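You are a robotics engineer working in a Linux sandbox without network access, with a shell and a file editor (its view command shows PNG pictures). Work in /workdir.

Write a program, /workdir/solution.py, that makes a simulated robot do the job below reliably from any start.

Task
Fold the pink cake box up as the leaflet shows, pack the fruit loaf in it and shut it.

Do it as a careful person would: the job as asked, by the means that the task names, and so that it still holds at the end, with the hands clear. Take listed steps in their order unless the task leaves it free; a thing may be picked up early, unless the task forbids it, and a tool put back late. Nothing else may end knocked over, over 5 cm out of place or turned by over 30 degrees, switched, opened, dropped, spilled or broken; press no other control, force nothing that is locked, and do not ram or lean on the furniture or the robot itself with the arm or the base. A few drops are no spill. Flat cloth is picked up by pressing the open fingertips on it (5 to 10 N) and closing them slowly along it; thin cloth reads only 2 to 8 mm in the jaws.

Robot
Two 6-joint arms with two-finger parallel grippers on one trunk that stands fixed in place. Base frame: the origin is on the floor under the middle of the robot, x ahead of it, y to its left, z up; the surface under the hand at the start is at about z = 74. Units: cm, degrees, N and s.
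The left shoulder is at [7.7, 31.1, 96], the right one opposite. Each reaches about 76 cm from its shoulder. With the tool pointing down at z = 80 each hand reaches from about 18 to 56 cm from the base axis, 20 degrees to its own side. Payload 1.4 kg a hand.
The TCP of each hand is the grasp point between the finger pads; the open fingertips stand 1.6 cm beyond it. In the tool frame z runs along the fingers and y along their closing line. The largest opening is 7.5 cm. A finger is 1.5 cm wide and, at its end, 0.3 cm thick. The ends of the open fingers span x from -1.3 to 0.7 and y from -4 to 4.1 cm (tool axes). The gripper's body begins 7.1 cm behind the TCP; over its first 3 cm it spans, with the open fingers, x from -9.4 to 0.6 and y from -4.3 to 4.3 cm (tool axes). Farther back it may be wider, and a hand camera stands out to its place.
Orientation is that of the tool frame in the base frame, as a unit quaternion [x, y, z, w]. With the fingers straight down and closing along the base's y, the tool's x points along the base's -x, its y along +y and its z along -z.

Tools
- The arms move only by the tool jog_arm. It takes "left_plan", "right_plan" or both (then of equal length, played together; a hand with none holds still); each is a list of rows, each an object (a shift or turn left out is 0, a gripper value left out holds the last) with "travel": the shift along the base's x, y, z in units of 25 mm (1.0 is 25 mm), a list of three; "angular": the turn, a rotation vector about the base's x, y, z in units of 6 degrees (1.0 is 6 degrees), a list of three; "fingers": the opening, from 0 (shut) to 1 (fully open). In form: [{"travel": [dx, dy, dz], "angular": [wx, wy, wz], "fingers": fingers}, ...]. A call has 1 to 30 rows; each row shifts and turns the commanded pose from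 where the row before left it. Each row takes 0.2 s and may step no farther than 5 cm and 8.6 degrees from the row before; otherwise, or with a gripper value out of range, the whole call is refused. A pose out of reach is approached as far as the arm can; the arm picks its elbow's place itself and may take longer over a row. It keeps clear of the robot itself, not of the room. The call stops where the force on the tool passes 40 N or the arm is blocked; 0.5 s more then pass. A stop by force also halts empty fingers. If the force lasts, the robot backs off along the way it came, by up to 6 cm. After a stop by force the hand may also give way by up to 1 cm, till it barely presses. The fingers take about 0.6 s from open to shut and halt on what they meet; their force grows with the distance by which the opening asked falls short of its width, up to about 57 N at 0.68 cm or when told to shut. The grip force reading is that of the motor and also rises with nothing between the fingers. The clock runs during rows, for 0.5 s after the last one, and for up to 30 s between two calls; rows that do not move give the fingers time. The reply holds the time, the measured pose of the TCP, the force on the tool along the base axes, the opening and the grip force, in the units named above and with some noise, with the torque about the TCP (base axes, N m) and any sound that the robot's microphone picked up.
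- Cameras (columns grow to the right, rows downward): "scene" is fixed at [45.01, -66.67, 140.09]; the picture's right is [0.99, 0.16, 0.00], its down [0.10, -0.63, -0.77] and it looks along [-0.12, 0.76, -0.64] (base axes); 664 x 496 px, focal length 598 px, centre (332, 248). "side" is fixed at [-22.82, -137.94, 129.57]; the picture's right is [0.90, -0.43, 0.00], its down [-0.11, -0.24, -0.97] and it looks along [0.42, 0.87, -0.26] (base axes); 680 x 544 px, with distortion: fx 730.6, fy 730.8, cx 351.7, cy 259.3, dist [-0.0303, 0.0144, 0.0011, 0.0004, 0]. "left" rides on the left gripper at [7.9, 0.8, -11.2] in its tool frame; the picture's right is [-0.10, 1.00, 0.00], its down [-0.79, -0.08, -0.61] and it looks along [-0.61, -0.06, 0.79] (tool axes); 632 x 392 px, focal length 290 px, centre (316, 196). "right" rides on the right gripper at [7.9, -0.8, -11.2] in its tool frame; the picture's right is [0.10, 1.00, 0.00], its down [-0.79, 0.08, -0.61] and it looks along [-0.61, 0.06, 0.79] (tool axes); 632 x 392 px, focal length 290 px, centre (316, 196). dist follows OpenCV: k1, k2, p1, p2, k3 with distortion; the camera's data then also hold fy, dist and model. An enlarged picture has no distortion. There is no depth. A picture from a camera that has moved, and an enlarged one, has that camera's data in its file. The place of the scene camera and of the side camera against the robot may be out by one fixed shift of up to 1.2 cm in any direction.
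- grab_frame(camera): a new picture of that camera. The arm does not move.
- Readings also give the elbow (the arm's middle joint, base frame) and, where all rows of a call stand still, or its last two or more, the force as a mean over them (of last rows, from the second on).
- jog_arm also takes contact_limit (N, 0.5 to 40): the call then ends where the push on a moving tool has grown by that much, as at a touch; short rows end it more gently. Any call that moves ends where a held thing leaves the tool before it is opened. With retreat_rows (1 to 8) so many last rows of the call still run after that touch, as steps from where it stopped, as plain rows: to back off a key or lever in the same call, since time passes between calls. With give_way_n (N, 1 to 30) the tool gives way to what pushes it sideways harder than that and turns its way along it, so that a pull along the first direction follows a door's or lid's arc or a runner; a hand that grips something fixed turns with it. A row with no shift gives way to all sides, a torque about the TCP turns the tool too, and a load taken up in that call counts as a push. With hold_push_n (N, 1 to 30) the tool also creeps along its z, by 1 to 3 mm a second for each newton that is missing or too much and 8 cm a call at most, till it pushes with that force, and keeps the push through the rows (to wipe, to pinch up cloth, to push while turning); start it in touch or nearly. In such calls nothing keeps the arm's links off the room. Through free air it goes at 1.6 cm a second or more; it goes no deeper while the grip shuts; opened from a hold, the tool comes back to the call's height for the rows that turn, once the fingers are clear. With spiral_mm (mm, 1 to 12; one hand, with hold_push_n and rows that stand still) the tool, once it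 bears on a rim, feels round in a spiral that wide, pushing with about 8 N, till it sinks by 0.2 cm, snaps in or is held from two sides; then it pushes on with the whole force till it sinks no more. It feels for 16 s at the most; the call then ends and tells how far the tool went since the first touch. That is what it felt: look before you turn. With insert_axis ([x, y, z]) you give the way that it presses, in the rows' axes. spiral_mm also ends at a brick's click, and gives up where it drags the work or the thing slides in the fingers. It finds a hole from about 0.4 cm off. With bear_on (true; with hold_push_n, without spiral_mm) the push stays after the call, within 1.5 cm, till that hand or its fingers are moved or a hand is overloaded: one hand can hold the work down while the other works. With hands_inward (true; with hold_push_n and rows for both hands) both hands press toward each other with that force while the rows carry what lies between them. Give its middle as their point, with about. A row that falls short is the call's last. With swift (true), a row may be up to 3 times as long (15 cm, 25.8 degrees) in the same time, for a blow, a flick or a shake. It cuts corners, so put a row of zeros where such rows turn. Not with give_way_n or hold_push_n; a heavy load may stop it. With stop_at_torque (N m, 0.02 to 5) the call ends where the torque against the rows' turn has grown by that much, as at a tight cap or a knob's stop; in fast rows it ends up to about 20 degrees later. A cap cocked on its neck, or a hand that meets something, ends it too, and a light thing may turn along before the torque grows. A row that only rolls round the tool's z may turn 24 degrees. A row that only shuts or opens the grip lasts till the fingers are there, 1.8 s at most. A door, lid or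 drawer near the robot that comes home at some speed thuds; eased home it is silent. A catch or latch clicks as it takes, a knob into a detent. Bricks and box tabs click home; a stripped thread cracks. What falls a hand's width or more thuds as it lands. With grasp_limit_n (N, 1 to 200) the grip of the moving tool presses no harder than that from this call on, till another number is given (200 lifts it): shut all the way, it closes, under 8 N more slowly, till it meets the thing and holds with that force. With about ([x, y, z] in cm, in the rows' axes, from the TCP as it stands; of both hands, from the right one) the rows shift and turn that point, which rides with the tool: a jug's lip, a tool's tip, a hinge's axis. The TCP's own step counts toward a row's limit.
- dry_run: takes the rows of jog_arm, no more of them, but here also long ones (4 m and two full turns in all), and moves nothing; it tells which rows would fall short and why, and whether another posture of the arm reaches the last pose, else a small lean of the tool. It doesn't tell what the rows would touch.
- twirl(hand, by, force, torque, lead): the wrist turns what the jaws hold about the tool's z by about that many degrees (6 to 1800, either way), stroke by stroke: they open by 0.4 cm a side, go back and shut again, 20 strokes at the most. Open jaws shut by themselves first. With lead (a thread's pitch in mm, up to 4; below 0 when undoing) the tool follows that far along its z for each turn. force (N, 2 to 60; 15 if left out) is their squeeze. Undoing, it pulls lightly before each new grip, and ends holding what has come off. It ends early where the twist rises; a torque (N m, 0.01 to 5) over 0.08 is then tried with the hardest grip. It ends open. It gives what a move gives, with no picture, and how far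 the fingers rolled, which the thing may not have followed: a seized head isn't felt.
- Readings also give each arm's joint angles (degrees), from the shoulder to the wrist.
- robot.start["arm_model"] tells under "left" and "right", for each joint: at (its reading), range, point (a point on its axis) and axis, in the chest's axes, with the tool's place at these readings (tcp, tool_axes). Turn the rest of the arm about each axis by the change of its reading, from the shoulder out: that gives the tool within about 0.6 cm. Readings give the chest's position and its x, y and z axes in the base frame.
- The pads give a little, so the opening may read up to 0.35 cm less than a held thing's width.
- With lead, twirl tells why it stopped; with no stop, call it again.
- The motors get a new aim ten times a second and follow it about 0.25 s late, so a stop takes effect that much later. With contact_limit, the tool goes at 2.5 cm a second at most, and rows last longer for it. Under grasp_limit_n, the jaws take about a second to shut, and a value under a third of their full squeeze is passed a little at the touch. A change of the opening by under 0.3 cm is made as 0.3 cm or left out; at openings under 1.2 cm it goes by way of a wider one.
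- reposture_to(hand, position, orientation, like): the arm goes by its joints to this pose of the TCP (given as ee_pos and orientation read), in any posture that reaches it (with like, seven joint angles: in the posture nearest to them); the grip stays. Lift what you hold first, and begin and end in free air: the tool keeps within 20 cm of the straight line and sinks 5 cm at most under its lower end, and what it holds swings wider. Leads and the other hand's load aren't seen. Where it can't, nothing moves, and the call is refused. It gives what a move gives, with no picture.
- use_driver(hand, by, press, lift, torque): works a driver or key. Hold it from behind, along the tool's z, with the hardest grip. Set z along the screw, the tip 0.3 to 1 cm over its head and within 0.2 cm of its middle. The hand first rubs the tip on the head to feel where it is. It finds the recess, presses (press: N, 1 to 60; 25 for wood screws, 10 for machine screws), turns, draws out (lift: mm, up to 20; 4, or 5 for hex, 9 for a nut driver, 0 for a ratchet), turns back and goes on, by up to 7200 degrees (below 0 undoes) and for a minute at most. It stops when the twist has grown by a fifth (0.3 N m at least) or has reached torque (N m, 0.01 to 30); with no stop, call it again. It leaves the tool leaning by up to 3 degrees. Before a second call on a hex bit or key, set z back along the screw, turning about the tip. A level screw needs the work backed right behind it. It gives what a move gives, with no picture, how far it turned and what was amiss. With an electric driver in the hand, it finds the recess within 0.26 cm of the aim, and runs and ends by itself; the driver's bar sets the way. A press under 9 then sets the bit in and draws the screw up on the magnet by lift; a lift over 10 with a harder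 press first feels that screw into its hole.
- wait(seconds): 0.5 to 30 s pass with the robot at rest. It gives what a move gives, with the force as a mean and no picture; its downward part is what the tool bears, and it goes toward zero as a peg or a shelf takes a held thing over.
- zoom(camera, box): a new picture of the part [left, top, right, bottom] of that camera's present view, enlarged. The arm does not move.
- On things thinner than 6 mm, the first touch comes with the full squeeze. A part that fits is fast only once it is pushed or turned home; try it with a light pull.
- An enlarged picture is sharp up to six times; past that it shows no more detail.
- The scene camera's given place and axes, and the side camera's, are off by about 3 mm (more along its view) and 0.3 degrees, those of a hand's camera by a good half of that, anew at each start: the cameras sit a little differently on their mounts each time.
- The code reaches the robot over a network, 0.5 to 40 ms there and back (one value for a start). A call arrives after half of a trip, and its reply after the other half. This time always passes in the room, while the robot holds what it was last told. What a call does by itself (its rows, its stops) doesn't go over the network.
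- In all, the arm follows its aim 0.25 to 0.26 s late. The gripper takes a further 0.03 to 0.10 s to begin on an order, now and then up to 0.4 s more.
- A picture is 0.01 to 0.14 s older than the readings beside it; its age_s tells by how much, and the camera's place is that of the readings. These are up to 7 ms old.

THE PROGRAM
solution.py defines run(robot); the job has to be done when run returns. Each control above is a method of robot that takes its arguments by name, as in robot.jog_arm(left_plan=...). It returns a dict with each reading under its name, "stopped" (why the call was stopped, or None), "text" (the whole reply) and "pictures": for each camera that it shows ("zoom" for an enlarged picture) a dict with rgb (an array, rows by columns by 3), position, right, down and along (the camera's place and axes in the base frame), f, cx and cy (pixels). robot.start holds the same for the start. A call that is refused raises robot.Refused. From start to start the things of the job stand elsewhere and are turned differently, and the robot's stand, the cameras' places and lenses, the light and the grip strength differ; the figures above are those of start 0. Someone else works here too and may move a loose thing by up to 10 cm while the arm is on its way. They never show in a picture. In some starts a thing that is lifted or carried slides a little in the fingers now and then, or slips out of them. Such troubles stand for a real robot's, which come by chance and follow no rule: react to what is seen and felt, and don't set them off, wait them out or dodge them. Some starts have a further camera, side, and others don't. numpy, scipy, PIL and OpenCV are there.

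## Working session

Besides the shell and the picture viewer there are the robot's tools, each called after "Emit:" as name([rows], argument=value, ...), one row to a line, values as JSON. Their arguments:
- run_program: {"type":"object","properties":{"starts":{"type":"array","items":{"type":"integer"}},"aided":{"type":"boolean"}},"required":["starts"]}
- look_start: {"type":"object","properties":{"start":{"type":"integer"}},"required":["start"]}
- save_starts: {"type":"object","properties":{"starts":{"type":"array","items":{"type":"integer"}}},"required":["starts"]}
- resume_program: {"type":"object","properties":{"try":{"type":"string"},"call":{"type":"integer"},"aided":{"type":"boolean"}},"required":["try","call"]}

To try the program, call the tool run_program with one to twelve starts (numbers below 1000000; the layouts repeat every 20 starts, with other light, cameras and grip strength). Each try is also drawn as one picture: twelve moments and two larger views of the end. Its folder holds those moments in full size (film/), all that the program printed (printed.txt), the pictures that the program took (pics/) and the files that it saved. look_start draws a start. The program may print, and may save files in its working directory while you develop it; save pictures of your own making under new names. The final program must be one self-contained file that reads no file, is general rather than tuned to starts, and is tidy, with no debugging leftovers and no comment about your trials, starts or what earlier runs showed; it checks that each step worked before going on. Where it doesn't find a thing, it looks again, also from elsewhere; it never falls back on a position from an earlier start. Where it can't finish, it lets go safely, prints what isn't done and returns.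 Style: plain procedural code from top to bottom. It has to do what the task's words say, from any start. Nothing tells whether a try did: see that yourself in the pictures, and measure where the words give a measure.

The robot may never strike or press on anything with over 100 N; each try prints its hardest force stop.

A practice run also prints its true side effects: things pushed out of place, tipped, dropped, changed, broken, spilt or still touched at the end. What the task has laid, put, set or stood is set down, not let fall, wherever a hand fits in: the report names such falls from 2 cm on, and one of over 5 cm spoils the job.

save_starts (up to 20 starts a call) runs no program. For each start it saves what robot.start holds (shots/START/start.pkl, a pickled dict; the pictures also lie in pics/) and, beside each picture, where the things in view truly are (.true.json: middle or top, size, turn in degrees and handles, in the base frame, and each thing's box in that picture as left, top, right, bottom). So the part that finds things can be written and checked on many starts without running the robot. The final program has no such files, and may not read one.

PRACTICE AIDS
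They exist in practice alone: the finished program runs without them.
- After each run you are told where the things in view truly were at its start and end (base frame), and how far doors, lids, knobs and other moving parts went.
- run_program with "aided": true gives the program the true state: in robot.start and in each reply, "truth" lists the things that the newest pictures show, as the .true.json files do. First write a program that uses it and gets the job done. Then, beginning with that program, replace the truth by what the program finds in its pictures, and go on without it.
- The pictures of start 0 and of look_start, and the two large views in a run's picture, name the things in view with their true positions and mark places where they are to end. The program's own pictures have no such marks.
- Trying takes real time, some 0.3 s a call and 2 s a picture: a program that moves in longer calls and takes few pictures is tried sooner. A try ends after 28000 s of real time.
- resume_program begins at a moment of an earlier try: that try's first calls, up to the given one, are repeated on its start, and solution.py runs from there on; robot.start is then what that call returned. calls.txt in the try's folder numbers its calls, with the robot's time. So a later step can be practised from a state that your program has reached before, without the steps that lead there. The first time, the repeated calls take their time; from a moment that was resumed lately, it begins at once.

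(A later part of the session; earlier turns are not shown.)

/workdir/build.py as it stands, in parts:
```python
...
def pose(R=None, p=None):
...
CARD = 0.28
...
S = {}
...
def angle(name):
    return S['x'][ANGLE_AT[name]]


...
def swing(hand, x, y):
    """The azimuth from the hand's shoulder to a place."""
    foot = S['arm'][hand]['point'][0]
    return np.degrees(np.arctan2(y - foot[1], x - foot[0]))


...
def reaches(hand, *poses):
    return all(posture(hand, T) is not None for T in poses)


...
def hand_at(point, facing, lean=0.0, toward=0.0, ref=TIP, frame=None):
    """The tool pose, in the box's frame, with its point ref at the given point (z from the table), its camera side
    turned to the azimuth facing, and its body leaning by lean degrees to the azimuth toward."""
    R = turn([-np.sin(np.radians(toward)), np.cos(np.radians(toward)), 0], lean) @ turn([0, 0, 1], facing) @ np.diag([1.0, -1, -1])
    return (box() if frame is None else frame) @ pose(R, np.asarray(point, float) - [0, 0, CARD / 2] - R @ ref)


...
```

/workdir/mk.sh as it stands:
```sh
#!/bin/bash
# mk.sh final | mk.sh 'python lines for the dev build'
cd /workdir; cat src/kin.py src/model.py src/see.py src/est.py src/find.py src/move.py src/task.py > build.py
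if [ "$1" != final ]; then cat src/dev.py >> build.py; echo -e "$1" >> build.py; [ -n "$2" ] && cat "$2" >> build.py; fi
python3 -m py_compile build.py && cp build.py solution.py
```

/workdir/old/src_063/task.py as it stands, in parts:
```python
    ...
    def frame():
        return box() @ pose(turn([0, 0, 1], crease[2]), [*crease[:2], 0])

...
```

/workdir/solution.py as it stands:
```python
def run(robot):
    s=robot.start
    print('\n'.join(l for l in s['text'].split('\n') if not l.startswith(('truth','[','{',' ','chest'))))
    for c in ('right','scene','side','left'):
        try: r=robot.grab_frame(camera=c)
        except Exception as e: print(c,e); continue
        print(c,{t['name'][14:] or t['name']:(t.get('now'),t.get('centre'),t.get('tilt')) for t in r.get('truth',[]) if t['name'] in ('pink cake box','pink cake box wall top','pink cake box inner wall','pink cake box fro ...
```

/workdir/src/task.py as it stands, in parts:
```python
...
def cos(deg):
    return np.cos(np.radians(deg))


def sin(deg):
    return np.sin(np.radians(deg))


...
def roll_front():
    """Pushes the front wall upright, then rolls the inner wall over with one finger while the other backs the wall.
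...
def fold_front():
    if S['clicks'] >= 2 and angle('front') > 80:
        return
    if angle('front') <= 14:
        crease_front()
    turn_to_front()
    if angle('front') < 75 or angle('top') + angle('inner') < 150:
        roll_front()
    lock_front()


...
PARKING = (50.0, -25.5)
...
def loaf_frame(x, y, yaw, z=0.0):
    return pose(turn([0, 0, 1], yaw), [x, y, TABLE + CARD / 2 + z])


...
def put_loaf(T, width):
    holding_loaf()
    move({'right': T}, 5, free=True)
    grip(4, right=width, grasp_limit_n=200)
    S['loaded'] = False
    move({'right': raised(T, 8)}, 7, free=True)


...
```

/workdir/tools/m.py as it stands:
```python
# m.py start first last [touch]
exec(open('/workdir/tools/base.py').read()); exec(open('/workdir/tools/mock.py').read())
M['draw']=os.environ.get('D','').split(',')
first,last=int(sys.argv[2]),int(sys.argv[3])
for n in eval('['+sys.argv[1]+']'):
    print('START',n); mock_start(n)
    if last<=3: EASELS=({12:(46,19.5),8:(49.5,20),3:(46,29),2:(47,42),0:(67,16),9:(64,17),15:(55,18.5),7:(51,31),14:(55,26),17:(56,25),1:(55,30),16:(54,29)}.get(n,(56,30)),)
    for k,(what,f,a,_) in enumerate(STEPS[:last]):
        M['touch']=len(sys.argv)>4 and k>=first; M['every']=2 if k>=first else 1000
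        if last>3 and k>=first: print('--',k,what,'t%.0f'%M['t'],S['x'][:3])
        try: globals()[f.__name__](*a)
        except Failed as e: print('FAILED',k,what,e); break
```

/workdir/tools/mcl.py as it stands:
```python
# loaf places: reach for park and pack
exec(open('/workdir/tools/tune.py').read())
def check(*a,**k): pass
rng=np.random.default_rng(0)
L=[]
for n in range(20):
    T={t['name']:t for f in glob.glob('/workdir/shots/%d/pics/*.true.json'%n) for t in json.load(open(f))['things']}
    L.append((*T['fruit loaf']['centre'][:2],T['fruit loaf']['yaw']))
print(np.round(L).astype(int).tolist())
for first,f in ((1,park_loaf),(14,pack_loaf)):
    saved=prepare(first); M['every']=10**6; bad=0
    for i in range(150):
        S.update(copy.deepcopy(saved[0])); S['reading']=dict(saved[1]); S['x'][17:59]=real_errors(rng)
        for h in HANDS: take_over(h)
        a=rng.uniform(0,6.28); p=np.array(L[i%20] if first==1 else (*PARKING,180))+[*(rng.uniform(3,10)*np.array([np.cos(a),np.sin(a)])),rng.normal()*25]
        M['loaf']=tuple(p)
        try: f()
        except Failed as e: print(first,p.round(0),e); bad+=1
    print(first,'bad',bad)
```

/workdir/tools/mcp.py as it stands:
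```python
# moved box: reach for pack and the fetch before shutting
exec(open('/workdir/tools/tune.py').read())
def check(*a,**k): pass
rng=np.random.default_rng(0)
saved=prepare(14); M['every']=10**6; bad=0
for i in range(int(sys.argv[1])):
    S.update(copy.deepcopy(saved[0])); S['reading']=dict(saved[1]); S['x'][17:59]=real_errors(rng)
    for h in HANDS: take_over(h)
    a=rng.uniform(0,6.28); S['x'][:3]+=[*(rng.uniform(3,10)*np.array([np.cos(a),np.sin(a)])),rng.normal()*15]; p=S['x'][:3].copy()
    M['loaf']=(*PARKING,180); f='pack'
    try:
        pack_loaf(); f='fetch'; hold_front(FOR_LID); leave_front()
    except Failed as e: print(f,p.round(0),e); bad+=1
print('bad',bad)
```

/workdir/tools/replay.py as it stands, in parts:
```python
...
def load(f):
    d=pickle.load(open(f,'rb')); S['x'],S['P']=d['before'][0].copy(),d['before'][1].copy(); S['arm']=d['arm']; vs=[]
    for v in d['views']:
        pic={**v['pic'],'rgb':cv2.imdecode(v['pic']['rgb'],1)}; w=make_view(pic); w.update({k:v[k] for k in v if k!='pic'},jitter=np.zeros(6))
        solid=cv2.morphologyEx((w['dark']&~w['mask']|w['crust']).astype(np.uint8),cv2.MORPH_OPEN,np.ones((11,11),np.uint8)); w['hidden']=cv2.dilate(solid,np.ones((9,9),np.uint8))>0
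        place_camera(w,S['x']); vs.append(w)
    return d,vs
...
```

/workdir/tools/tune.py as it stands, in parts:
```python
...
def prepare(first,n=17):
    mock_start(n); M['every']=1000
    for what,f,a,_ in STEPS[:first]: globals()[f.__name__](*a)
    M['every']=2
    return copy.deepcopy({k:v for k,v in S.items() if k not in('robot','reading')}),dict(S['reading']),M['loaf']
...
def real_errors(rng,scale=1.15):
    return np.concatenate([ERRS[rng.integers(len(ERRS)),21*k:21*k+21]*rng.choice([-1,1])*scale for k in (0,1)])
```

Emit:
resume_program(try="103_start111", call=233, aided=true)

```text
start 111: the program ran to its end; ended at 391 s after 4 calls; force stops 1, the hardest at 40 N; side effects: cake box front is still touched; cake box inner is still touched; picture: runs/113_start111/film.png
truly, at the start (base frame, cm): pink cake box middle [35.8, 15.4, 74.1], turned -114.0 degrees; fruit loaf middle [37.1, -12.5, 75.5], turned -129.0 degrees; pink cake box inside top [36.0, 15.3, 74.3], turned -114.0 degrees; pink cake box left front ear middle [33.0, 27.9, 74.1], turned to -0.0 degrees (shut 90.0, open 0.0); pink cake box left side middle [40.1, 24.8, 74.1], turned to -0.0 degrees (shut 90.0, open 0.0); pink cake box front wall middle [28.7, 18.6, 74.1], turned to -0.0 degrees (shut 90.0, open 0.0); pink cake box left back ear middle [47.1, 21.6, 74.1], turned to 0.0 degrees (shut 90.0, open 0.0); pink cake box wall top middle [26.0, 19.8, 74.1], turned to -0.0 degrees (shut 90.0, open 0.0); pink cake box inner wall middle [23.3, 21.0, 74.1], turned to -0.0 degrees (shut 90.0, open 0.0); pink cake box back wall middle [43.0, 12.1, 74.1], turned to -0.0 degrees (shut 90.0, open 0.0); pink cake box left lid wing middle [53.5, 17.2, 74.1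], turned to 0.0 degrees (shut 90.0, open 0.0); pink cake box right front ear middle [24.5, 9.2, 74.1], turned to -0.0 degrees (shut 90.0, open 0.0); pink cake box right side middle [31.6, 6.0, 74.1], turned to -0.0 degrees (shut 90.0, open 0.0); pink cake box lid middle [49.6, 9.1, 74.1], turned to -0.0 degrees (shut 90.0, open 0.0); pink cake box right back ear middle [38.6, 2.8, 74.1], turned to 0.0 degrees (shut 90.0, open 0.0); cake box leaflet middle [64.9, 40.3, 87.3], turned -85.0 degrees
truly, at the end (base frame, cm): pink cake box middle [37.1, -3.4, 74.2], turned 2.0 degrees; fruit loaf middle [50.0, -25.5, 75.5], turned -177.0 degrees; pink cake box inside top [37.1, -3.2, 74.3], turned 2.0 degrees; pink cake box left front ear middle [32.6, -8.4, 76.8], turned to 89.6 degrees (shut 90.0, open 0.0); pink cake box front wall middle [37.3, -8.5, 76.8], turned to 89.6 degrees (shut 90.0, open 0.0); pink cake box inner wall middle [37.3, -7.9, 76.9], turned to 99.6 degrees (shut 90.0, open 0.0); pink cake box wall top middle [37.3, -8.2, 79.5], turned to 80.8 degrees (shut 90.0, open 0.0); pink cake box left side middle [29.4, -3.7, 76.8], turned to 89.3 degrees (shut 90.0, open 0.0); pink cake box right side middle [44.8, -3.1, 76.8], turned to 89.6 degrees (shut 90.0, open 0.0); pink cake box lid middle [36.5, 11.7, 74.2], turned to -0.0 degrees (shut 90.0, open 0.0); pink cake box left back ear middle [28.7, 4.0, 76.8], turned to -8.8 degrees (shut 90.0, open 0.0); pink cake box back wall middle [36.8, 4.4, 74.2], turned to -0.1 degrees (shut 90.0, open 0.0); pink cake box left lid wing middle [27.5, 11.6, 74.2], turned to 0.2 degrees (shut 90.0, open 0.0); pink cake box lid flap middle [36.2, 18.6, 74.2], turned to 0.1 degrees (shut 90.0, open 0.0); pink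 cake box right back ear middle [45.1, 4.6, 76.8], turned to -12.7 degrees (shut 90.0, open 0.0); pink cake box right lid wing middle [45.5, 12.3, 74.2], turned to 0.4 degrees (shut 90.0, open 0.0)
truly, parts that move: pink cake box left front ear turns from 90 (shut) to 0 (open) degrees: -0 at the start, -21.6 to 145.4 on the way, 89.6 at the end; pink cake box left side turns from 90 (shut) to 0 (open) degrees: -0 at the start, -0 to 144 on the way, 89.3 at the end; pink cake box front wall turns from 90 (shut) to 0 (open) degrees: -0 at the start, -2.2 to 90.6 on the way, 89.6 at the end; pink cake box left back ear turns from 90 (shut) to 0 (open) degrees: 0 at the start, -21.6 to 0.1 on the way, -8.8 at the end; pink cake box wall top turns from 90 (shut) to 0 (open) degrees: -0 at the start, -0 to 97.5 on the way, 80.8 at the end; pink cake box inner wall turns from 90 (shut) to 0 (open) degrees: -0 at the start, -0 to 109.6 on the way, 99.6 at the end; pink cake box back wall turns from 90 (shut) to 0 (open) degrees: -0 at the start, -0.3 to 1.1 on the way, -0.1 at the end; pink cake box left lid wing turns from 90 (shut) to 0 (open) degrees: 0 at the start, 0 to 0.2 on the way, 0.2 at the end
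clock: 390.6
left_ee_pos: [34.27, 10.9, 85.83]
left_orientation: [0.042, 0.999, 0.017, 0.007]
left_force: [-0.3, 0.3, 1.0]
left_mean force: [-0.27, 0.49, 0.12]
left_torque: [-0.02, 0.0, 0.0]
left_width: 0.0
left_gripper_force: 41.2
left_joint angles: [31.7, 28.7, 0.0, 96.6, 55.0, 92.1, 26.9]
left_elbow: [18.5, 22.29, 119.21]
right_ee_pos: [35.11, -9.42, 76.14]
right_orientation: [0.005, 0.998, -0.028, -0.051]
right_force: [0.1, 0.8, 0.5]
right_mean force: [0.21, -0.58, 7.17]
right_torque: [0.05, -0.23, -0.01]
right_width: 0.9
right_gripper_force: 16.5
right_joint angles: [31.4, 47.1, 0.0, 91.5, 48.0, 89.6, 31.9]
right_elbow: [24.2, -18.9, 114.02]
left joints allow a turn about the tool's z of: [150.0, -90.0]
right joints allow a turn about the tool's z of: [80.0, -150.0]
heard: click, click
stops so far: 1, the hardest at 40 N
stopped in row 1 (right hand): the force on the tool passed its limit at 40 N (the readings are from after the stop); the commanded pose is now the measured one
right {'pink cake box': (None, [37.1, -3.4, 74.2], 0), 'front wall': (89.6, [37.3, -8.5, 76.8], None), 'inner wall': (99.6, [37.3, -7.9, 76.9], None), 'wall top': (80.8, [37.3, -8.2, 79.5], None)}
scene {'pink cake box': (None, [37.1, -3.4, 74.2], 0), 'front wall': (89.6, [37.3, -8.5, 76.8], None), 'inner wall': (99.6, [37.3, -7.9, 76.9], None), 'wall top': (80.8, [37.3, -8.2, 79.5], None)}
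side {'pink cake box': (None, [37.1, -3.4, 74.2], 0), 'front wall': (89.6, [37.3, -8.5, 76.8], None), 'inner wall': (99.6, [37.3, -7.9, 76.9], None), 'wall top': (80.8, [37.3, -8.2, 79.5], None)}
left {'pink cake box': (None, [37.1, -3.4, 74.2], 0), 'front wall': (89.6, [37.3, -8.5, 76.8], None), 'inner wall': (99.6, [37.3, -7.9, 76.9], None), 'wall top': (80.8, [37.3, -8.2, 79.5], None)}
```

```bash
cd /workdir && python3 - <<'EOF'
p='src/task.py'; s=open(p).read()
def sub(a,b):
    global s
    assert s.count(a)==1,(a,s.count(a))
    s=s.replace(a,b)
sub("""    if S['clicks'] >= 2 and angle('front') > 80:
        return
    if angle('front') <= 14:""","""    if angle('front') <= 14:""")
sub("""    if angle('front') < 75 or angle('top') + angle('inner') < 150:
        roll_front()""","""    if angle('front') < 75 or S['clicks'] < 2 and angle('top') + angle('inner') < 150:
        roll_front()""")
open(p,'w').write(s)
EOF
./mk.sh final; md5sum solution.py
sed -n '/^PARKING/,/^def attempt/p' src/task.py; timeout 500 python3 tools/mcp.py 60 | tail; timeout 300 python3 tools/m.py 17 14 16 | tail -20
```

```text
30d0f29e0b6b26a1e78f3b1901122139  solution.py
PARKING = (50.0, -25.5)
OVER_WALLS = 8.6


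def find_loaf():
    """Where the loaf lies (x, y, yaw), by the camera that shows it best; the hands look about for it if none does."""
    for x, y in ((None, None), (33, -18), (28, -2), (30, -32), (42, -24)):
        if x:
            travel({'right': over(x, y, 17), 'left': aside('left')}, 17)
        seen = [see_loaf(grab(name)) for name in S['robot'].start['pictures'] if name != 'left' or x]
        seen = min(filter(None, seen), key=lambda s: s[3], default=None)
        if seen and seen[3] < 5:
            return seen[:3]
    raise Failed('the loaf is not to be seen')


def loaf_frame(x, y, yaw, z=0.0):
    return pose(turn([0, 0, 1], yaw), [x, y, TABLE + CARD / 2 + z])


def take_loaf(x, y, yaw):
    """Goes down over the loaf in steps, with a look after each, and afresh if it no longer lies between the open fingers;
    then grips it lightly across its middle. Returns where it lies and the hand's pose in that frame."""
    for _ in range(6):
        home = swing('right', x, y) + 180
        yaw = home + (yaw - home + 90) % 180 - 90
        holds = [hand_at([0.6, 0, 0.6 + 0.03 * lean], 0, lean, home - yaw, frame=pose(p=[0, 0, CARD / 2])) for lean in range(0, 40, 5)]
        hold = next((H for H in holds if reaches('right', *(loaf_frame(x, y, yaw, z) @ H for z in (0, 9)))), holds[-1])
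        travel({'right': loaf_frame(x, y, yaw, 7) @ hold}, 8.5, width={'right': 7.5})
        settle('right')
        for z in (3, 1.7, 0):
            seen = see_loaf(grab('right')) or (x, y, yaw, 9)
            spin = (seen[2] - yaw + 90) % 180 - 90
            if np.hypot(seen[0] - x, seen[1] - y) + abs(spin) / 10 > 1.5 or seen[3] > 3:
                break
            x, y, yaw = seen[0], seen[1], yaw + spin
            move({'right': loaf_frame(x, y, yaw, z) @ hold}, 6, free=True)
            require(tool('right')[2, 3] - S['aim']['right'][2, 3] < 1.2, 'the fingers stand on something')
        else:
            settle('right')
            grip(9, right=0, grasp_limit_n=3.5)
            S['taken at'] = S['aim']['right']
            holding_loaf()
            return (x, y, yaw), hold
        move({'right': loaf_frame(x, y, yaw, 7) @ hold}, 8, free=True)
        x, y, yaw = find_loaf()
    raise Failed('the loaf is not seen clearly')


def holding_loaf():
    S['loaded'] = 3 < opening('right') < 5.8
    require(S['loaded'], 'the loaf is not in the fingers')


def put_loaf(T, width):
    holding_loaf()
    move({'right': T}, 5, free=True)
    grip(4, right=width, grasp_limit_n=200)
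    S['loaded'] = False
    move({'right': raised(T, 8)}, 7, free=True)


def lift_loaf_over(T):
    """Takes the loaf up, higher than the walls, and across till it is above a pose."""
    here, above = S['aim']['right'], raised(T, OVER_WALLS)
    move({'right': [raised(here, above[2, 3] - here[2, 3]), above]}, 8, free=True)


def put_loaf_back():
    lift_loaf_over(S['taken at'])
    put_loaf(raised(S['taken at'], 0.1), 7.5)


def park_loaf():
    """Sets the loaf down at the far right, clear of the folding."""
    place = find_loaf()
    if np.hypot(place[0] - PARKING[0], place[1] - PARKING[1]) < 2.5:
        return
    (x, y, yaw), hold = take_loaf(*place)
    upright = hold[2, 2] < -0.999
    goal = (*PARKING, 180 if upright else yaw + swing('right', *PARKING) - swing('right', x, y))
    move({'right': [loaf_frame(x, y, yaw, 1.3) @ hold, loaf_frame(*goal, 1.3) @ hold]}, 8, free=True)
    put_loaf(loaf_frame(*goal, 0.1) @ hold, 7.5)
    seen = see_loaf(grab('right'))
    require(seen and np.hypot(seen[0] - PARKING[0], seen[1] - PARKING[1]) < 3, 'the loaf is not where it was put')


def loaf_is_in():
    travel({'right': hand_at([0, 0, 9.5], 180)}, 9, width={'right': 7.5})
    seen = see_loaf(look('right')[0], CARD)
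    if not seen:
        return False
    x, y, _ = apply(np.linalg.inv(box()), [*seen[:2], TABLE])
    return abs(x) < 2.3 and abs(y) < 2.2 and seen[3] < 4


def box_has_moved():
    """Looks at the box with all cameras while the loaf is in the fingers, and searches for it if it is not there."""
    before, views = S['x'][:3].copy(), [grab(name) for name in S['robot'].start['pictures']]
    require(agreement(views, S['x']) > 0.55 or locate_box(views), 'the box is not to be seen')
    holding_loaf()
    return not is_at(before, 1.2)


def pack_loaf():
    """Carries the loaf low to the box, lifts it over the front wall and lowers it inside, with a look after each step.
    If the loaf lies too near the wall for a finger, the box is first drawn away from it."""
    def at(y, z):
        return loaf_frame(*apply(box(), [0, y, 0])[:2], S['x'][2] + 180, z) @ hold

    def step(T):
        move({'right': T}, 7, free=True)
        return not box_has_moved()
    travel({'left': aside('left')}, 19)
    if S['again'] and loaf_is_in():
        return
    place = find_loaf()
    across, along, _ = apply(np.linalg.inv(box()), [*place[:2], TABLE])
    if abs(across) < 14 and -10.5 < along < -4:
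        hold_front((*apply(box(), [0, 4, 0])[:2], S['x'][2]))
        leave_front()
    (x, y, yaw), hold = take_loaf(*place)
    step(loaf_frame(x, y, yaw, 1.5) @ hold)
    if apply(np.linalg.inv(box()), [x, y, TABLE])[1] < -12:
        step(at(-11.5, 1.5))
    for _ in range(4):
        lift_loaf_over(at(0.1, 0))
        if not box_has_moved() and step(at(0.1, 5)) and step(at(0.1, 0.4)):
            break
    else:
        raise Failed('the box does not stay in its place')
    put_loaf(at(0.1, 0.4), 5.7)
    require(loaf_is_in(), 'the loaf does not lie in the box')


# ---------------------------------------------------------------- the job

def clear_hands():
    """Sets down what is carried, opens the fingers and draws both hands back."""
    for hand in HANDS:
        take_over(hand)
    if S['loaded'] and attempt(put_loaf_back) and S['loaded']:
        drop = max(0.0, apply(tool('right'), TIP)[2] - TABLE - 1.2)
        attempt(move, {'right': raised(S['aim']['right'], -drop)}, 3, contact_limit=10)
        S['loaded'] = False
    attempt(grip, 4, grasp_limit_n=200, **{h: min(opening(h) + 2, 7.5) for h in HANDS})
    for hand in HANDS:
        for shift in (-3 * S['aim'][hand][:3, 2], -3 * S['aim'][hand][:3, 2], -4 * DOWN, -4 * DOWN):
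            if apply(S['aim'][hand], TIP)[2] < TABLE + 17:
                attempt(move, {hand: pose(p=shift) @ S['aim'][hand]}, 8)
        attempt(anchor, hand)


def attempt(action, *arguments, **options):
bad 0
 take_loaf:1472        t8 easel 1.0 lhand;  
 park_loaf:1517        t11 easel 1.0 lhand;  
 put_loaf:1492         t12 easel 1.0 lhand;  
 put_loaf:1495         t14 easel 1.0 lhand;  
 drag:961              t20 easel 0.0 lhand;  
 lift_side:1077        t79 easel 1.8 lhand;  
 lift_side:1079        t80 easel 1.8 lhand;  
 press:921             t81 easel 1.8 lhand;  
 press:922             t83 easel 1.8 lhand;  
 lift_side:1082        t85 easel 1.8 lhand;  
 lift_side:1083        t87 easel 1.9 lhand;  
 lift_side:1089        t91 easel 2.3 lhand;  
 lift_side:1090        t93 easel 2.3 lhand;  
 fold_side:1108        t95 easel 1.1 lwrist;  
 slide_held:1004       t274 easel 2.2 box;  
 fold_flap:1357        t453 limit 7.5 lj4;  
-- 14 pack the loaf t456 [33.  -2.3 -3. ]
-- 15 shut the lid t484 [33.  -2.3 -3. ]
 shut_lid:1407         t498 limit 7.3 lj4;  
 survey_lid:1281       t502 limit 7.2 lj4;  
```

```bash
cd /workdir && sed -i 's|abs(spin) / 10 > 1.5 or seen\[3\] > 3:|abs(spin) / 10 > 1.5 or seen[3] > 4:|' src/task.py && ./mk.sh "DEV.update(keep=False,retry=True,stop=2)" && sed -i 's/for lean in range(0, 40, 5)\]/for lean in range(25, 40, 5)]/' solution.py && grep -c 'range(25, 40, 5)' solution.py
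```

```text
1
```

Emit:
run_program(starts=[13,18], aided=true)

```text
start 13: the program ran to its end; ended at 189 s after 162 calls; force stops 0; side effects: none; picture: runs/114_start13/film.png
truly, at the start (base frame, cm): pink cake box middle [40.8, 23.2, 74.1], turned 28.0 degrees; fruit loaf middle [42.0, -4.2, 75.5], turned -97.0 degrees; pink cake box inside top [40.7, 23.4, 74.3], turned 28.0 degrees; pink cake box left back ear middle [28.1, 25.2, 74.1], turned to 0.0 degrees (shut 90.0, open 0.0); pink cake box left lid wing middle [25.6, 32.5, 74.1], turned to 0.0 degrees (shut 90.0, open 0.0); pink cake box back wall middle [37.1, 30.1, 74.1], turned to -0.0 degrees (shut 90.0, open 0.0); pink cake box left side middle [31.8, 18.3, 74.1], turned to -0.0 degrees (shut 90.0, open 0.0); pink cake box lid middle [33.6, 36.5, 74.1], turned to -0.0 degrees (shut 90.0, open 0.0); pink cake box lid flap middle [30.4, 42.5, 74.1], turned to -0.0 degrees (shut 90.0, open 0.0); pink cake box left front ear middle [35.5, 11.5, 74.1], turned to -0.0 degrees (shut 90.0, open 0.0); pink cake box right lid wing middle [41.4, 41.0, 74.1], turned to 0.0 degrees (shut 90.0, open 0.0); pink cake box right back ear middle [46.2, 35.0, 74.1], turned to 0.0 degrees (shut 90.0, open 0.0); pink cake box front wall middle [44.6, 16.4, 74.1], turned to -0.0 degrees (shut 90.0, open 0.0); pink cake box right side middle [49.9, 28.2, 74.1], turned to -0.0 degrees (shut 90.0, open 0.0); pink cake box wall top middle [46.0, 13.7, 74.1], turned to -0.0 degrees (shut 90.0, open 0.0); pink cake box inner wall middle [47.4, 11.1, 74.1], turned to 0.0 degrees (shut 90.0, open 0.0)
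truly, at the end (base frame, cm): pink cake box middle [40.8, 23.2, 74.1], turned 28.0 degrees; fruit loaf middle [51.3, -15.9, 75.5], turned -72.0 degrees; pink cake box inside top [40.7, 23.4, 74.3], turned 28.0 degrees; pink cake box left side middle [31.8, 18.3, 74.1], turned to -0.0 degrees (shut 90.0, open 0.0); pink cake box left back ear middle [28.1, 25.2, 74.1], turned to 0.0 degrees (shut 90.0, open 0.0); pink cake box back wall middle [37.1, 30.1, 74.1], turned to -0.0 degrees (shut 90.0, open 0.0); pink cake box left front ear middle [35.5, 11.5, 74.1], turned to -0.0 degrees (shut 90.0, open 0.0); pink cake box left lid wing middle [25.6, 32.5, 74.1], turned to 0.0 degrees (shut 90.0, open 0.0); pink cake box front wall middle [44.6, 16.4, 74.1], turned to -0.0 degrees (shut 90.0, open 0.0); pink cake box lid middle [33.6, 36.5, 74.1], turned to -0.0 degrees (shut 90.0, open 0.0); pink cake box wall top middle [46.0, 13.7, 74.1], turned to -0.0 degrees (shut 90.0, open 0.0); pink cake box inner wall middle [47.4, 11.1, 74.1], turned to 0.0 degrees (shut 90.0, open 0.0); pink cake box right side middle [49.9, 28.2, 74.1], turned to -0.0 degrees (shut 90.0, open 0.0); pink cake box right back ear middle [46.2, 35.0, 74.1], turned to 0.0 degrees (shut 90.0, open 0.0); pink cake box lid flap middle [30.4, 42.5, 74.1], turned to -0.0 degrees (shut 90.0, open 0.0); pink cake box right front ear middle [53.6, 21.3, 74.1], turned to -0.0 degrees (shut 90.0, open 0.0)
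truly, parts that move: pink cake box left back ear turns from 90 (shut) to 0 (open) degrees: 0 at the start, 0 to 0 on the way, 0 at the end; pink cake box left lid wing turns from 90 (shut) to 0 (open) degrees: 0 at the start, 0 to 0 on the way, 0 at the end; pink cake box back wall turns from 90 (shut) to 0 (open) degrees: -0 at the start, -0 to -0 on the way, -0 at the end; pink cake box left side turns from 90 (shut) to 0 (open) degrees: -0 at the start, -0 to -0 on the way, -0 at the end; pink cake box lid turns from 90 (shut) to 0 (open) degrees: -0 at the start, -0 to -0 on the way, -0 at the end; pink cake box lid flap turns from 90 (shut) to 0 (open) degrees: -0 at the start, -0 to -0 on the way, -0 at the end; pink cake box left front ear turns from 90 (shut) to 0 (open) degrees: -0 at the start, -0 to -0 on the way, -0 at the end; pink cake box right lid wing turns from 90 (shut) to 0 (open) degrees: 0 at the start, 0 to 0 on the way, 0 at the end

start 18: the program ran to its end; ended at 193 s after 183 calls; force stops 0; side effects: none; picture: runs/114_start18/film.png
truly, at the start (base frame, cm): pink cake box middle [41.0, 21.3, 74.1], turned 1.0 degrees; fruit loaf middle [41.2, -5.2, 75.5], turned 126.0 degrees; pink cake box inside top [41.0, 21.5, 74.3], turned 1.0 degrees; pink cake box left back ear middle [30.5, 28.8, 74.1], turned to 0.0 degrees (shut 90.0, open 0.0); pink cake box left side middle [30.7, 21.1, 74.1], turned to -0.0 degrees (shut 90.0, open 0.0); pink cake box left lid wing middle [31.7, 36.5, 74.1], turned to 0.0 degrees (shut 90.0, open 0.0); pink cake box back wall middle [40.8, 29.1, 74.1], turned to -0.0 degrees (shut 90.0, open 0.0); pink cake box left front ear middle [30.8, 13.3, 74.1], turned to -0.0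 degrees (shut 90.0, open 0.0); pink cake box lid middle [40.7, 36.4, 74.1], turned to -0.0 degrees (shut 90.0, open 0.0); pink cake box front wall middle [41.1, 13.5, 74.1], turned to -0.0 degrees (shut 90.0, open 0.0); pink cake box wall top middle [41.2, 10.5, 74.1], turned to -0.0 degrees (shut 90.0, open 0.0); pink cake box lid flap middle [40.5, 43.2, 74.1], turned to -0.0 degrees (shut 90.0, open 0.0); pink cake box right back ear middle [51.1, 29.3, 74.1], turned to 0.0 degrees (shut 90.0, open 0.0); pink cake box right side middle [51.3, 21.5, 74.1], turned to -0.0 degrees (shut 90.0, open 0.0); pink cake box inner wall middle [41.3, 7.5, 74.1], turned to 0.0 degrees (shut 90.0, open 0.0); pink cake box right lid wing middle [49.7, 36.8, 74.1], turned to 0.0 degrees (shut 90.0, open 0.0)
truly, at the end (base frame, cm): pink cake box middle [41.0, 21.3, 74.1], turned 1.0 degrees; fruit loaf middle [50.1, -18.2, 75.5], turned 128.0 degrees; pink cake box inside top [41.0, 21.5, 74.3], turned 1.0 degrees; pink cake box left side middle [30.7, 21.1, 74.1], turned to -0.0 degrees (shut 90.0, open 0.0); pink cake box left back ear middle [30.5, 28.8, 74.1], turned to 0.0 degrees (shut 90.0, open 0.0); pink cake box left front ear middle [30.8, 13.3, 74.1], turned to -0.0 degrees (shut 90.0, open 0.0); pink cake box back wall middle [40.8, 29.1, 74.1], turned to -0.0 degrees (shut 90.0, open 0.0); pink cake box front wall middle [41.1, 13.5, 74.1], turned to -0.0 degrees (shut 90.0, open 0.0); pink cake box left lid wing middle [31.7, 36.5, 74.1], turned to 0.0 degrees (shut 90.0, open 0.0); pink cake box wall top middle [41.2, 10.5, 74.1], turned to -0.0 degrees (shut 90.0, open 0.0); pink cake box lid middle [40.7, 36.4, 74.1], turned to -0.0 degrees (shut 90.0,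 open 0.0); pink cake box inner wall middle [41.3, 7.5, 74.1], turned to 0.0 degrees (shut 90.0, open 0.0); pink cake box right side middle [51.3, 21.5, 74.1], turned to -0.0 degrees (shut 90.0, open 0.0); pink cake box right back ear middle [51.1, 29.3, 74.1], turned to 0.0 degrees (shut 90.0, open 0.0); pink cake box right front ear middle [51.4, 13.8, 74.1], turned to -0.0 degrees (shut 90.0, open 0.0); pink cake box lid flap middle [40.5, 43.2, 74.1], turned to -0.0 degrees (shut 90.0, open 0.0)
truly, parts that move: pink cake box left back ear turns from 90 (shut) to 0 (open) degrees: 0 at the start, 0 to 0 on the way, 0 at the end; pink cake box left side turns from 90 (shut) to 0 (open) degrees: -0 at the start, -0 to -0 on the way, -0 at the end; pink cake box left lid wing turns from 90 (shut) to 0 (open) degrees: 0 at the start, 0 to 0 on the way, 0 at the end; pink cake box back wall turns from 90 (shut) to 0 (open) degrees: -0 at the start, -0 to -0 on the way, -0 at the end; pink cake box left front ear turns from 90 (shut) to 0 (open) degrees: -0 at the start, -0 to -0 on the way, -0 at the end; pink cake box lid turns from 90 (shut) to 0 (open) degrees: -0 at the start, -0 to -0 on the way, -0 at the end; pink cake box front wall turns from 90 (shut) to 0 (open) degrees: -0 at the start, -0 to -0 on the way, -0 at the end; pink cake box wall top turns from 90 (shut) to 0 (open) degrees: -0 at the start, -0 to -0 on the way, -0 at the end
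```

```bash
cd /workdir && ./mk.sh final; for s in 13 18; do echo == $s; grep -E 'LOAF|TROUBLE|GAVE|STOP|take_loaf|put_loaf|park' runs/114_start$s/log.txt | cut -c1-140 | head -42; done
```

```text
== 13
LOAF 5 scene [41.6 -4.  82.9  1.2] err [-0.4  0.2 -0.1]
LOAF 6 right [41.6 -4.1 83.2  0.8] err [-0.4  0.1  0.2]
LOAF 7 side [41.8 -7.5 43.2 10.2] err [ -0.2  -3.3 -39.8]
 t take_loaf:1464 #6 t8 | box [40.8 23.2 28. ] | loaf [42. -4.2 -97. 1.5]
 s take_loaf:1465 #8 t10 | r tip [-12.6 -25.3 8.5] off [0.1 -0. 0. ] F [1. 2. -4.] w 7.50
LOAF 8 right [42.2 -3.6 82.8  0.8] err [ 0.2  0.6 -0.2]
 m take_loaf:1472 #10 t11 | r tip [-11.9 -24.9 4.1] off [-0. 0.1 -0.4] F [-1. -0. 2.] w 7.50
LOAF 9 right [42.  -3.5 82.8  1. ] err [-0.   0.7 -0.2]
 m take_loaf:1472 #12 t13 | r tip [-11.9 -24.8 3. ] off [0.1 0. -0.2] F [1. -0. 2.] w 7.50
LOAF 10 right [41.9 -3.3 83.2  1.2] err [-0.1  0.9  0.2]
 m take_loaf:1472 #14 t14 | r tip [-12. -24.8 1.7] off [0. -0.1 0.2] F [-0. 0. 9.] w 7.48
 s take_loaf:1475 #17 t17 | r tip [-12. -25. 1.7] off [0. -0.3 0.2] F [-1. -0. 15.] w 7.48
 g take_loaf:1476 #18 t21 | loaf [41.9 -4.1 -98. 1.5] | r tip [-11.9 -24.7 1.4] off [0.1 -0. -0.1] F [-1. -0. 7.] w 4.98
 m park_loaf:1517 #20 t26 | loaf [47.4 -9.5 -84. 1.5] | r tip [-15.5 -47.9 2.8] off [0.1 -0.1 -0. ] F [-5. 2. 0.] w 0.00
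TROUBLE park_loaf () the loaf is not in the fingers #20
LOAF 15 scene [ 46.9 -10.7  95.1   3.8] err [-0.5 -1.2 -0.9]
LOAF 16 right [46.3 -6.2  6.7  7.3] err [ -1.1   3.3 -89.3]
LOAF 17 side [46.6 -9.5 96.9  2. ] err [-0.8  0.   0.9]
 t take_loaf:1464 #40 t47 
 s take_loaf:1465 #43 t50 | r tip [-10.4 -32.7 8.4] off [0. -0.1 -0. ] F [5. 1. -1.] w 7.50
LOAF 18 right [47.2 -9.5 95.7  1.2] err [-0.2  0.  -0.3]
 m take_loaf:1472 #45 t52 | r tip [-10.1 -32.9 4.4] off [-0.1 -0. -0.1] F [1. 0. 3.] w 7.50
LOAF 19 right [47.  -9.6 96.   1.4] err [-0.4 -0.1  0. ]
 m take_loaf:1472 #47 t53 | r tip [-10.3 -32.8 3.3] off [-0. 0.1 0.1] F [1. 1. 1.] w 7.50
LOAF 20 right [46.9 -9.6 96.5  1.4] err [-0.5 -0.1  0.5]
 m take_loaf:1472 #49 t54 | r tip [-10.4 -32.6 1.6] off [-0.1 0.2 0.1] F [1. -0. 2.] w 7.50
 s take_loaf:1475 #50 t55 | r tip [-10.3 -32.8 1.5] off [-0. 0. 0.1] F [-1. 1. 6.] w 7.50
 g take_loaf:1476 #51 t59 | r tip [-10.1 -32.9 1.4] off [0.2 -0. -0.1] F [-0. 1. 3.] w 4.76
 m park_loaf:1517 #53 t63 | loaf [50.3 -15.3 -79. 1.5] | r tip [-15.3 -48.6 2.9] off [0. -0.4 0.1] F [-4. 3. 2.] w 0.00
TROUBLE park_loaf () the loaf is not in the fingers #53
LOAF 25 scene [ 49.7 -15.1 101.2   0.9] err [-0.6  0.2  0.2]
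LOAF 26 right [ 49.7 -15.7 101.1   2.9] err [-0.6 -0.4  0.1]
LOAF 27 side [ 49.6 -15.2 101.6   1.7] err [-0.7  0.1  0.6]
 t take_loaf:1464 #74 t87 
 s take_loaf:1465 #75 t88 | r tip [-10.4 -39. 8.5] off [0. -0. -0.] F [5. -0. -1.] w 7.48
LOAF 28 right [ 50.  -15.3 101.    1.4] err [-0.3 -0.   0. ]
 m take_loaf:1472 #77 t90 | r tip [-10.1 -39.5 4.8] off [0.1 -0.1 0.3] F [1. -0. 2.] w 7.48
LOAF 29 right [ 49.9 -15.3 100.8   1.6] err [-0.4 -0.  -0.2]
 m take_loaf:1472 #79 t91 | r tip [-10.2 -39.4 3.4] off [0.1 -0. 0.2] F [0. 0. 3.] w 7.48
LOAF 30 right [ 49.8 -15.4 101.5   1.6] err [-0.5 -0.1  0.5]
 m take_loaf:1472 #81 t92 | r tip [-10.5 -39.4 1.6] off [-0. -0.1 0.1] F [1. -0. 2.] w 7.48
 s take_loaf:1475 #82 t93 | r tip [-10.5 -39.4 1.5] off [-0. -0. 0.] F [-6. 1. 2.] w 7.48
== 18
LOAF 5 scene [ 41.4  -5.8 125.7   1.4] err [ 0.2 -0.6 -0.3]
LOAF 6 right [ 41.5  -5.7 128.1   0.5] err [ 0.3 -0.5  2.1]
LOAF 7 side [ 41.1  -6.1 124.7   1.8] err [-0.1 -0.9 -1.3]
 t take_loaf:1464 #6 t8 | box [41. 21.3 1. ] | loaf [41.2 -5.2 126. 1.5]
 s take_loaf:1465 #9 t11 | r tip [-0.6 -26.3 8.5] off [0. 0. 0.] F [-5. -0. 1.] w 7.50
LOAF 8 right [ 43.1  -4.9 126.5   0.4] err [1.9 0.3 0.5]
 m take_loaf:1480 #11 t12 | r tip [-0.5 -26.3 8.5] off [0. 0. 0.] F [-4. -1. 1.] w 7.50
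LOAF 9 scene None err None
LOAF 10 right [ 43.1  -4.9 126.6   0.4] err [1.9 0.3 0.6]
LOAF 11 side [ 41.2  -6.  123.6   2.1] err [-0.  -0.8 -2.4]
 t take_loaf:1464 #17 t15 
 s take_loaf:1465 #19 t16 | r tip [1. -25.5 8.6] off [-0. -0. 0.1] F [4. 1. -2.] w 7.50
LOAF 12 right [ 43.1  -5.1 126.9   0.5] err [1.9 0.1 0.9]
 m take_loaf:1472 #21 t18 | r tip [0.7 -25.8 4.2] off [-0.4 -0.1 -0.3] F [-1. 0. 3.] w 7.50
LOAF 13 right [ 43.   -5.  126.7   0.6] err [1.8 0.2 0.7]
 m take_loaf:1472 #23 t19 | r tip [0.6 -25.7 2.9] off [-0.4 -0.1 -0.2] F [2. 1. 3.] w 7.50
LOAF 14 right [ 42.9  -5.  126.8   0.5] err [1.7 0.2 0.8]
 m take_loaf:1472 #25 t20 | r tip [0.5 -25.6 2.2] off [-0.3 -0. 0.7] F [-2. -3. 10.] w 7.49
 s take_loaf:1475 #28 t23 | r tip [0.6 -25.6 2.1] off [-0.3 -0. 0.6] F [-9. -10. 30.] w 7.50
 g take_loaf:1476 #29 t28 | loaf [40.2 -5.9 126. 1.5] | r tip [-0.1 -26.1 1.6] off [-1. -0.5 0.1] F [-9. -12. 30.] w 5.42
 m park_loaf:1517 #31 t33 | loaf [48.3 -17.9 115. 1.5] | r tip [8.1 -45.8 2.7] off [0.3 0.3 -0.1] F [-4. 0. 3.] w 1.10
TROUBLE park_loaf () the loaf is not in the fingers #31
LOAF 19 scene [ 48.4 -18.3 116.5   1.4] err [ 0.1 -0.4  0.5]
LOAF 20 right [ 47.  -19.4 139.8   2.5] err [-1.3 -1.5 23.8]
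LOAF 21 side [ 48.1 -18.5 116.9   1.4] err [-0.2 -0.6  0.9]
 t take_loaf:1464 #51 t54 
 s take_loaf:1465 #54 t57 | r tip [6.1 -39.2 8.6] off [0.2 0.1 0.1] F [1. -1. 2.] w 7.50
LOAF 22 right [ 48.1 -17.8 116.2   1.4] err [-0.2  0.1  0.2]
 m take_loaf:1472 #56 t58 | r tip [5.8 -38.5 4.5] off [-0.1 0.1 0. ] F [1. -1. 3.] w 7.50
LOAF 23 right [ 48.  -17.8 116.2   1.4] err [-0.3  0.1  0.2]
 m take_loaf:1472 #58 t60 | r tip [5.8 -38.4 3.1] off [-0. 0.2 -0.1] F [0. -0. 3.] w 7.50
LOAF 24 right [ 48.  -17.8 116.1   1.4] err [-0.3  0.1  0.1]
 m take_loaf:1472 #60 t61 | r tip [5.7 -38.5 1.4] off [-0.1 0.1 -0. ] F [-1. -2. 7.] w 7.49
 s take_loaf:1475 #63 t63 | r tip [5.8 -38.5 1.5] off [-0. 0. 0.] F [-3. -1. 2.] w 7.50
 g take_loaf:1476 #64 t67 | loaf [48.2 -18. 117. 1.5] | r tip [5.9 -38.5 1.6] off [0.1 0.1 0.1] F [-3. -1. 2.] w 4.77
 m park_loaf:1517 #66 t71 | loaf [49.2 -18.8 123. 1.5] | r tip [8.1 -46.4 2.9] off [0.3 -0.1 0.1] F [-5. 1. 2.] w 0.00
TROUBLE park_loaf () the loaf is not in the fingers #66
LOAF 29 scene [ 49.2 -19.1 123.1   1.4] err [ 0.  -0.3  0.1]
LOAF 30 right [ 49.  -18.8 123.1   1.1] err [-0.2 -0.   0.1]
LOAF 31 side [ 49.  -19.3 123.5   1.7] err [-0.2 -0.5  0.5]
 t take_loaf:1464 #87 t92 
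 s take_loaf:1465 #90 t95 | r tip [6.9 -39.8 8.5] off [0.1 -0.1 0. ] F [5. 2. -1.] w 7.50
```

```bash
cd /workdir && cat > /tmp/lean.py <<'EOF'
exec(open('/workdir/tools/tune.py').read())
def check(*a,**k): pass
rng=np.random.default_rng(0)
L=[]
for n in range(20):
    T={t['name']:t for f in glob.glob('/workdir/shots/%d/pics/*.true.json'%n) for t in json.load(open(f))['things']}
    L.append((*T['fruit loaf']['centre'][:2],T['fruit loaf']['yaw']))
print(np.round(L).astype(int).tolist())
saved=prepare(1)
from collections import Counter
def need(x,y,yaw):
    home = swing('right', x, y) + 180
    yaw = home + (yaw - home + 90) % 180 - 90
    s=np.sign(home-yaw)
    for side in (0,5,10,15,20,25):
        for lean in (0,10,20,30):
            H=hand_at([0.6,0,0.6],0,np.hypot(lean,side),np.degrees(np.arctan2(s*side,lean)),frame=pose(p=[0,0,CARD/2]))
            if reaches('right', *(loaf_frame(x, y, yaw, z) @ H for z in (0, 9))): return side,lean
    return 99,99
for name in ('nominal','first','parked'):
    C=Counter()
    for i in range(20 if name=='nominal' else 200):
        S.update(copy.deepcopy(saved[0])); S['reading']=dict(saved[1]); S['x'][17:59]=real_errors(rng)
        a=rng.uniform(0,6.28); p=np.array(L[i%20] if name!='parked' else (*PARKING,180))+(name!='nominal')*np.array([*(rng.uniform(3,10)*np.array([np.cos(a),np.sin(a)])),rng.normal()*20])
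        C[need(*p)]+=1
    print(name,sorted(C.items()))
EOF
timeout 550 python3 /tmp/lean.py | tail -5
```

```text
[[42, -23, -143], [30, -8, -37], [34, -3, -133], [33, -8, 124], [47, -13, -115], [52, -9, -76], [39, -6, -116], [43, -12, 178], [30, -27, 171], [42, -29, -64], [39, -9, -171], [37, -12, -129], [36, -22, -139], [42, -4, -97], [32, -8, 22], [35, -16, -110], [35, -8, -3], [40, -22, -105], [41, -5, 126], [35, -3, 161]]
nominal [((0, 0), 20)]
first [((0, 0), 190), ((0, 10), 9), ((0, 20), 1)]
parked [((0, 0), 138), ((0, 10), 53), ((0, 20), 9)]
```

```bash
cd /workdir && python3 - <<'EOF'
p='src/task.py'; s=open(p).read()
def sub(a,b):
    global s
    assert s.count(a)==1,(a,s.count(a))
    s=s.replace(a,b)
sub("hand_at([0.6, 0, 0.6 + 0.03 * lean], 0, lean, home - yaw, frame=pose(p=[0, 0, CARD / 2])) for lean in range(0, 40, 5)]",
    "hand_at([0.6, 0, 0.6 + 0.01 * lean], 0, lean, frame=pose(p=[0, 0, CARD / 2])) for lean in range(0, 40, 5)]")
sub("""    upright = hold[2, 2] < -0.999
    goal = (*PARKING, 180 if upright else yaw + swing('right', *PARKING) - swing('right', x, y))
""","")
sub("loaf_frame(*goal, 1.3) @ hold]","loaf_frame(*PARKING, 1.3) @ hold]")
sub("put_loaf(loaf_frame(*goal, 0.1) @ hold, 7.5)","put_loaf(loaf_frame(*PARKING, 0.1) @ hold, 7.5)")
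sub("PARKING = (50.0, -25.5)","PARKING = (50.0, -25.5, 180.0)")
sub("""    then grips it lightly across its middle. Returns where it lies and the hand's pose in that frame.\"\"\"""",
"""    then grips it lightly across its middle. Far out the hand leans, along the loaf only, so that the pads stay upright.
    Returns where the loaf lies and the hand's pose in that frame.\"\"\"""")
open(p,'w').write(s)
EOF
sed -i 's/(\*PARKING,180)/PARKING/' tools/mcl.py tools/mcp.py; timeout 550 python3 tools/mcl.py | tail -12
./mk.sh "DEV.update(keep=False,retry=True,stop=2)" && sed -i 's/for lean in range(0, 40, 5)\]/for lean in range(20, 40, 5)]/' solution.py && grep -c 'range(20, 40, 5)' solution.py
```

```text
[[42, -23, -143], [30, -8, -37], [34, -3, -133], [33, -8, 124], [47, -13, -115], [52, -9, -76], [39, -6, -116], [43, -12, 178], [30, -27, 171], [42, -29, -64], [39, -9, -171], [37, -12, -129], [36, -22, -139], [42, -4, -97], [32, -8, 22], [35, -16, -110], [35, -8, -3], [40, -22, -105], [41, -5, 126], [35, -3, 161]]
1 [ 60. -10. -70.] the right hand does not reach [ 60.6 -11.7  83.4]
1 bad 1
14 bad 0
1
```

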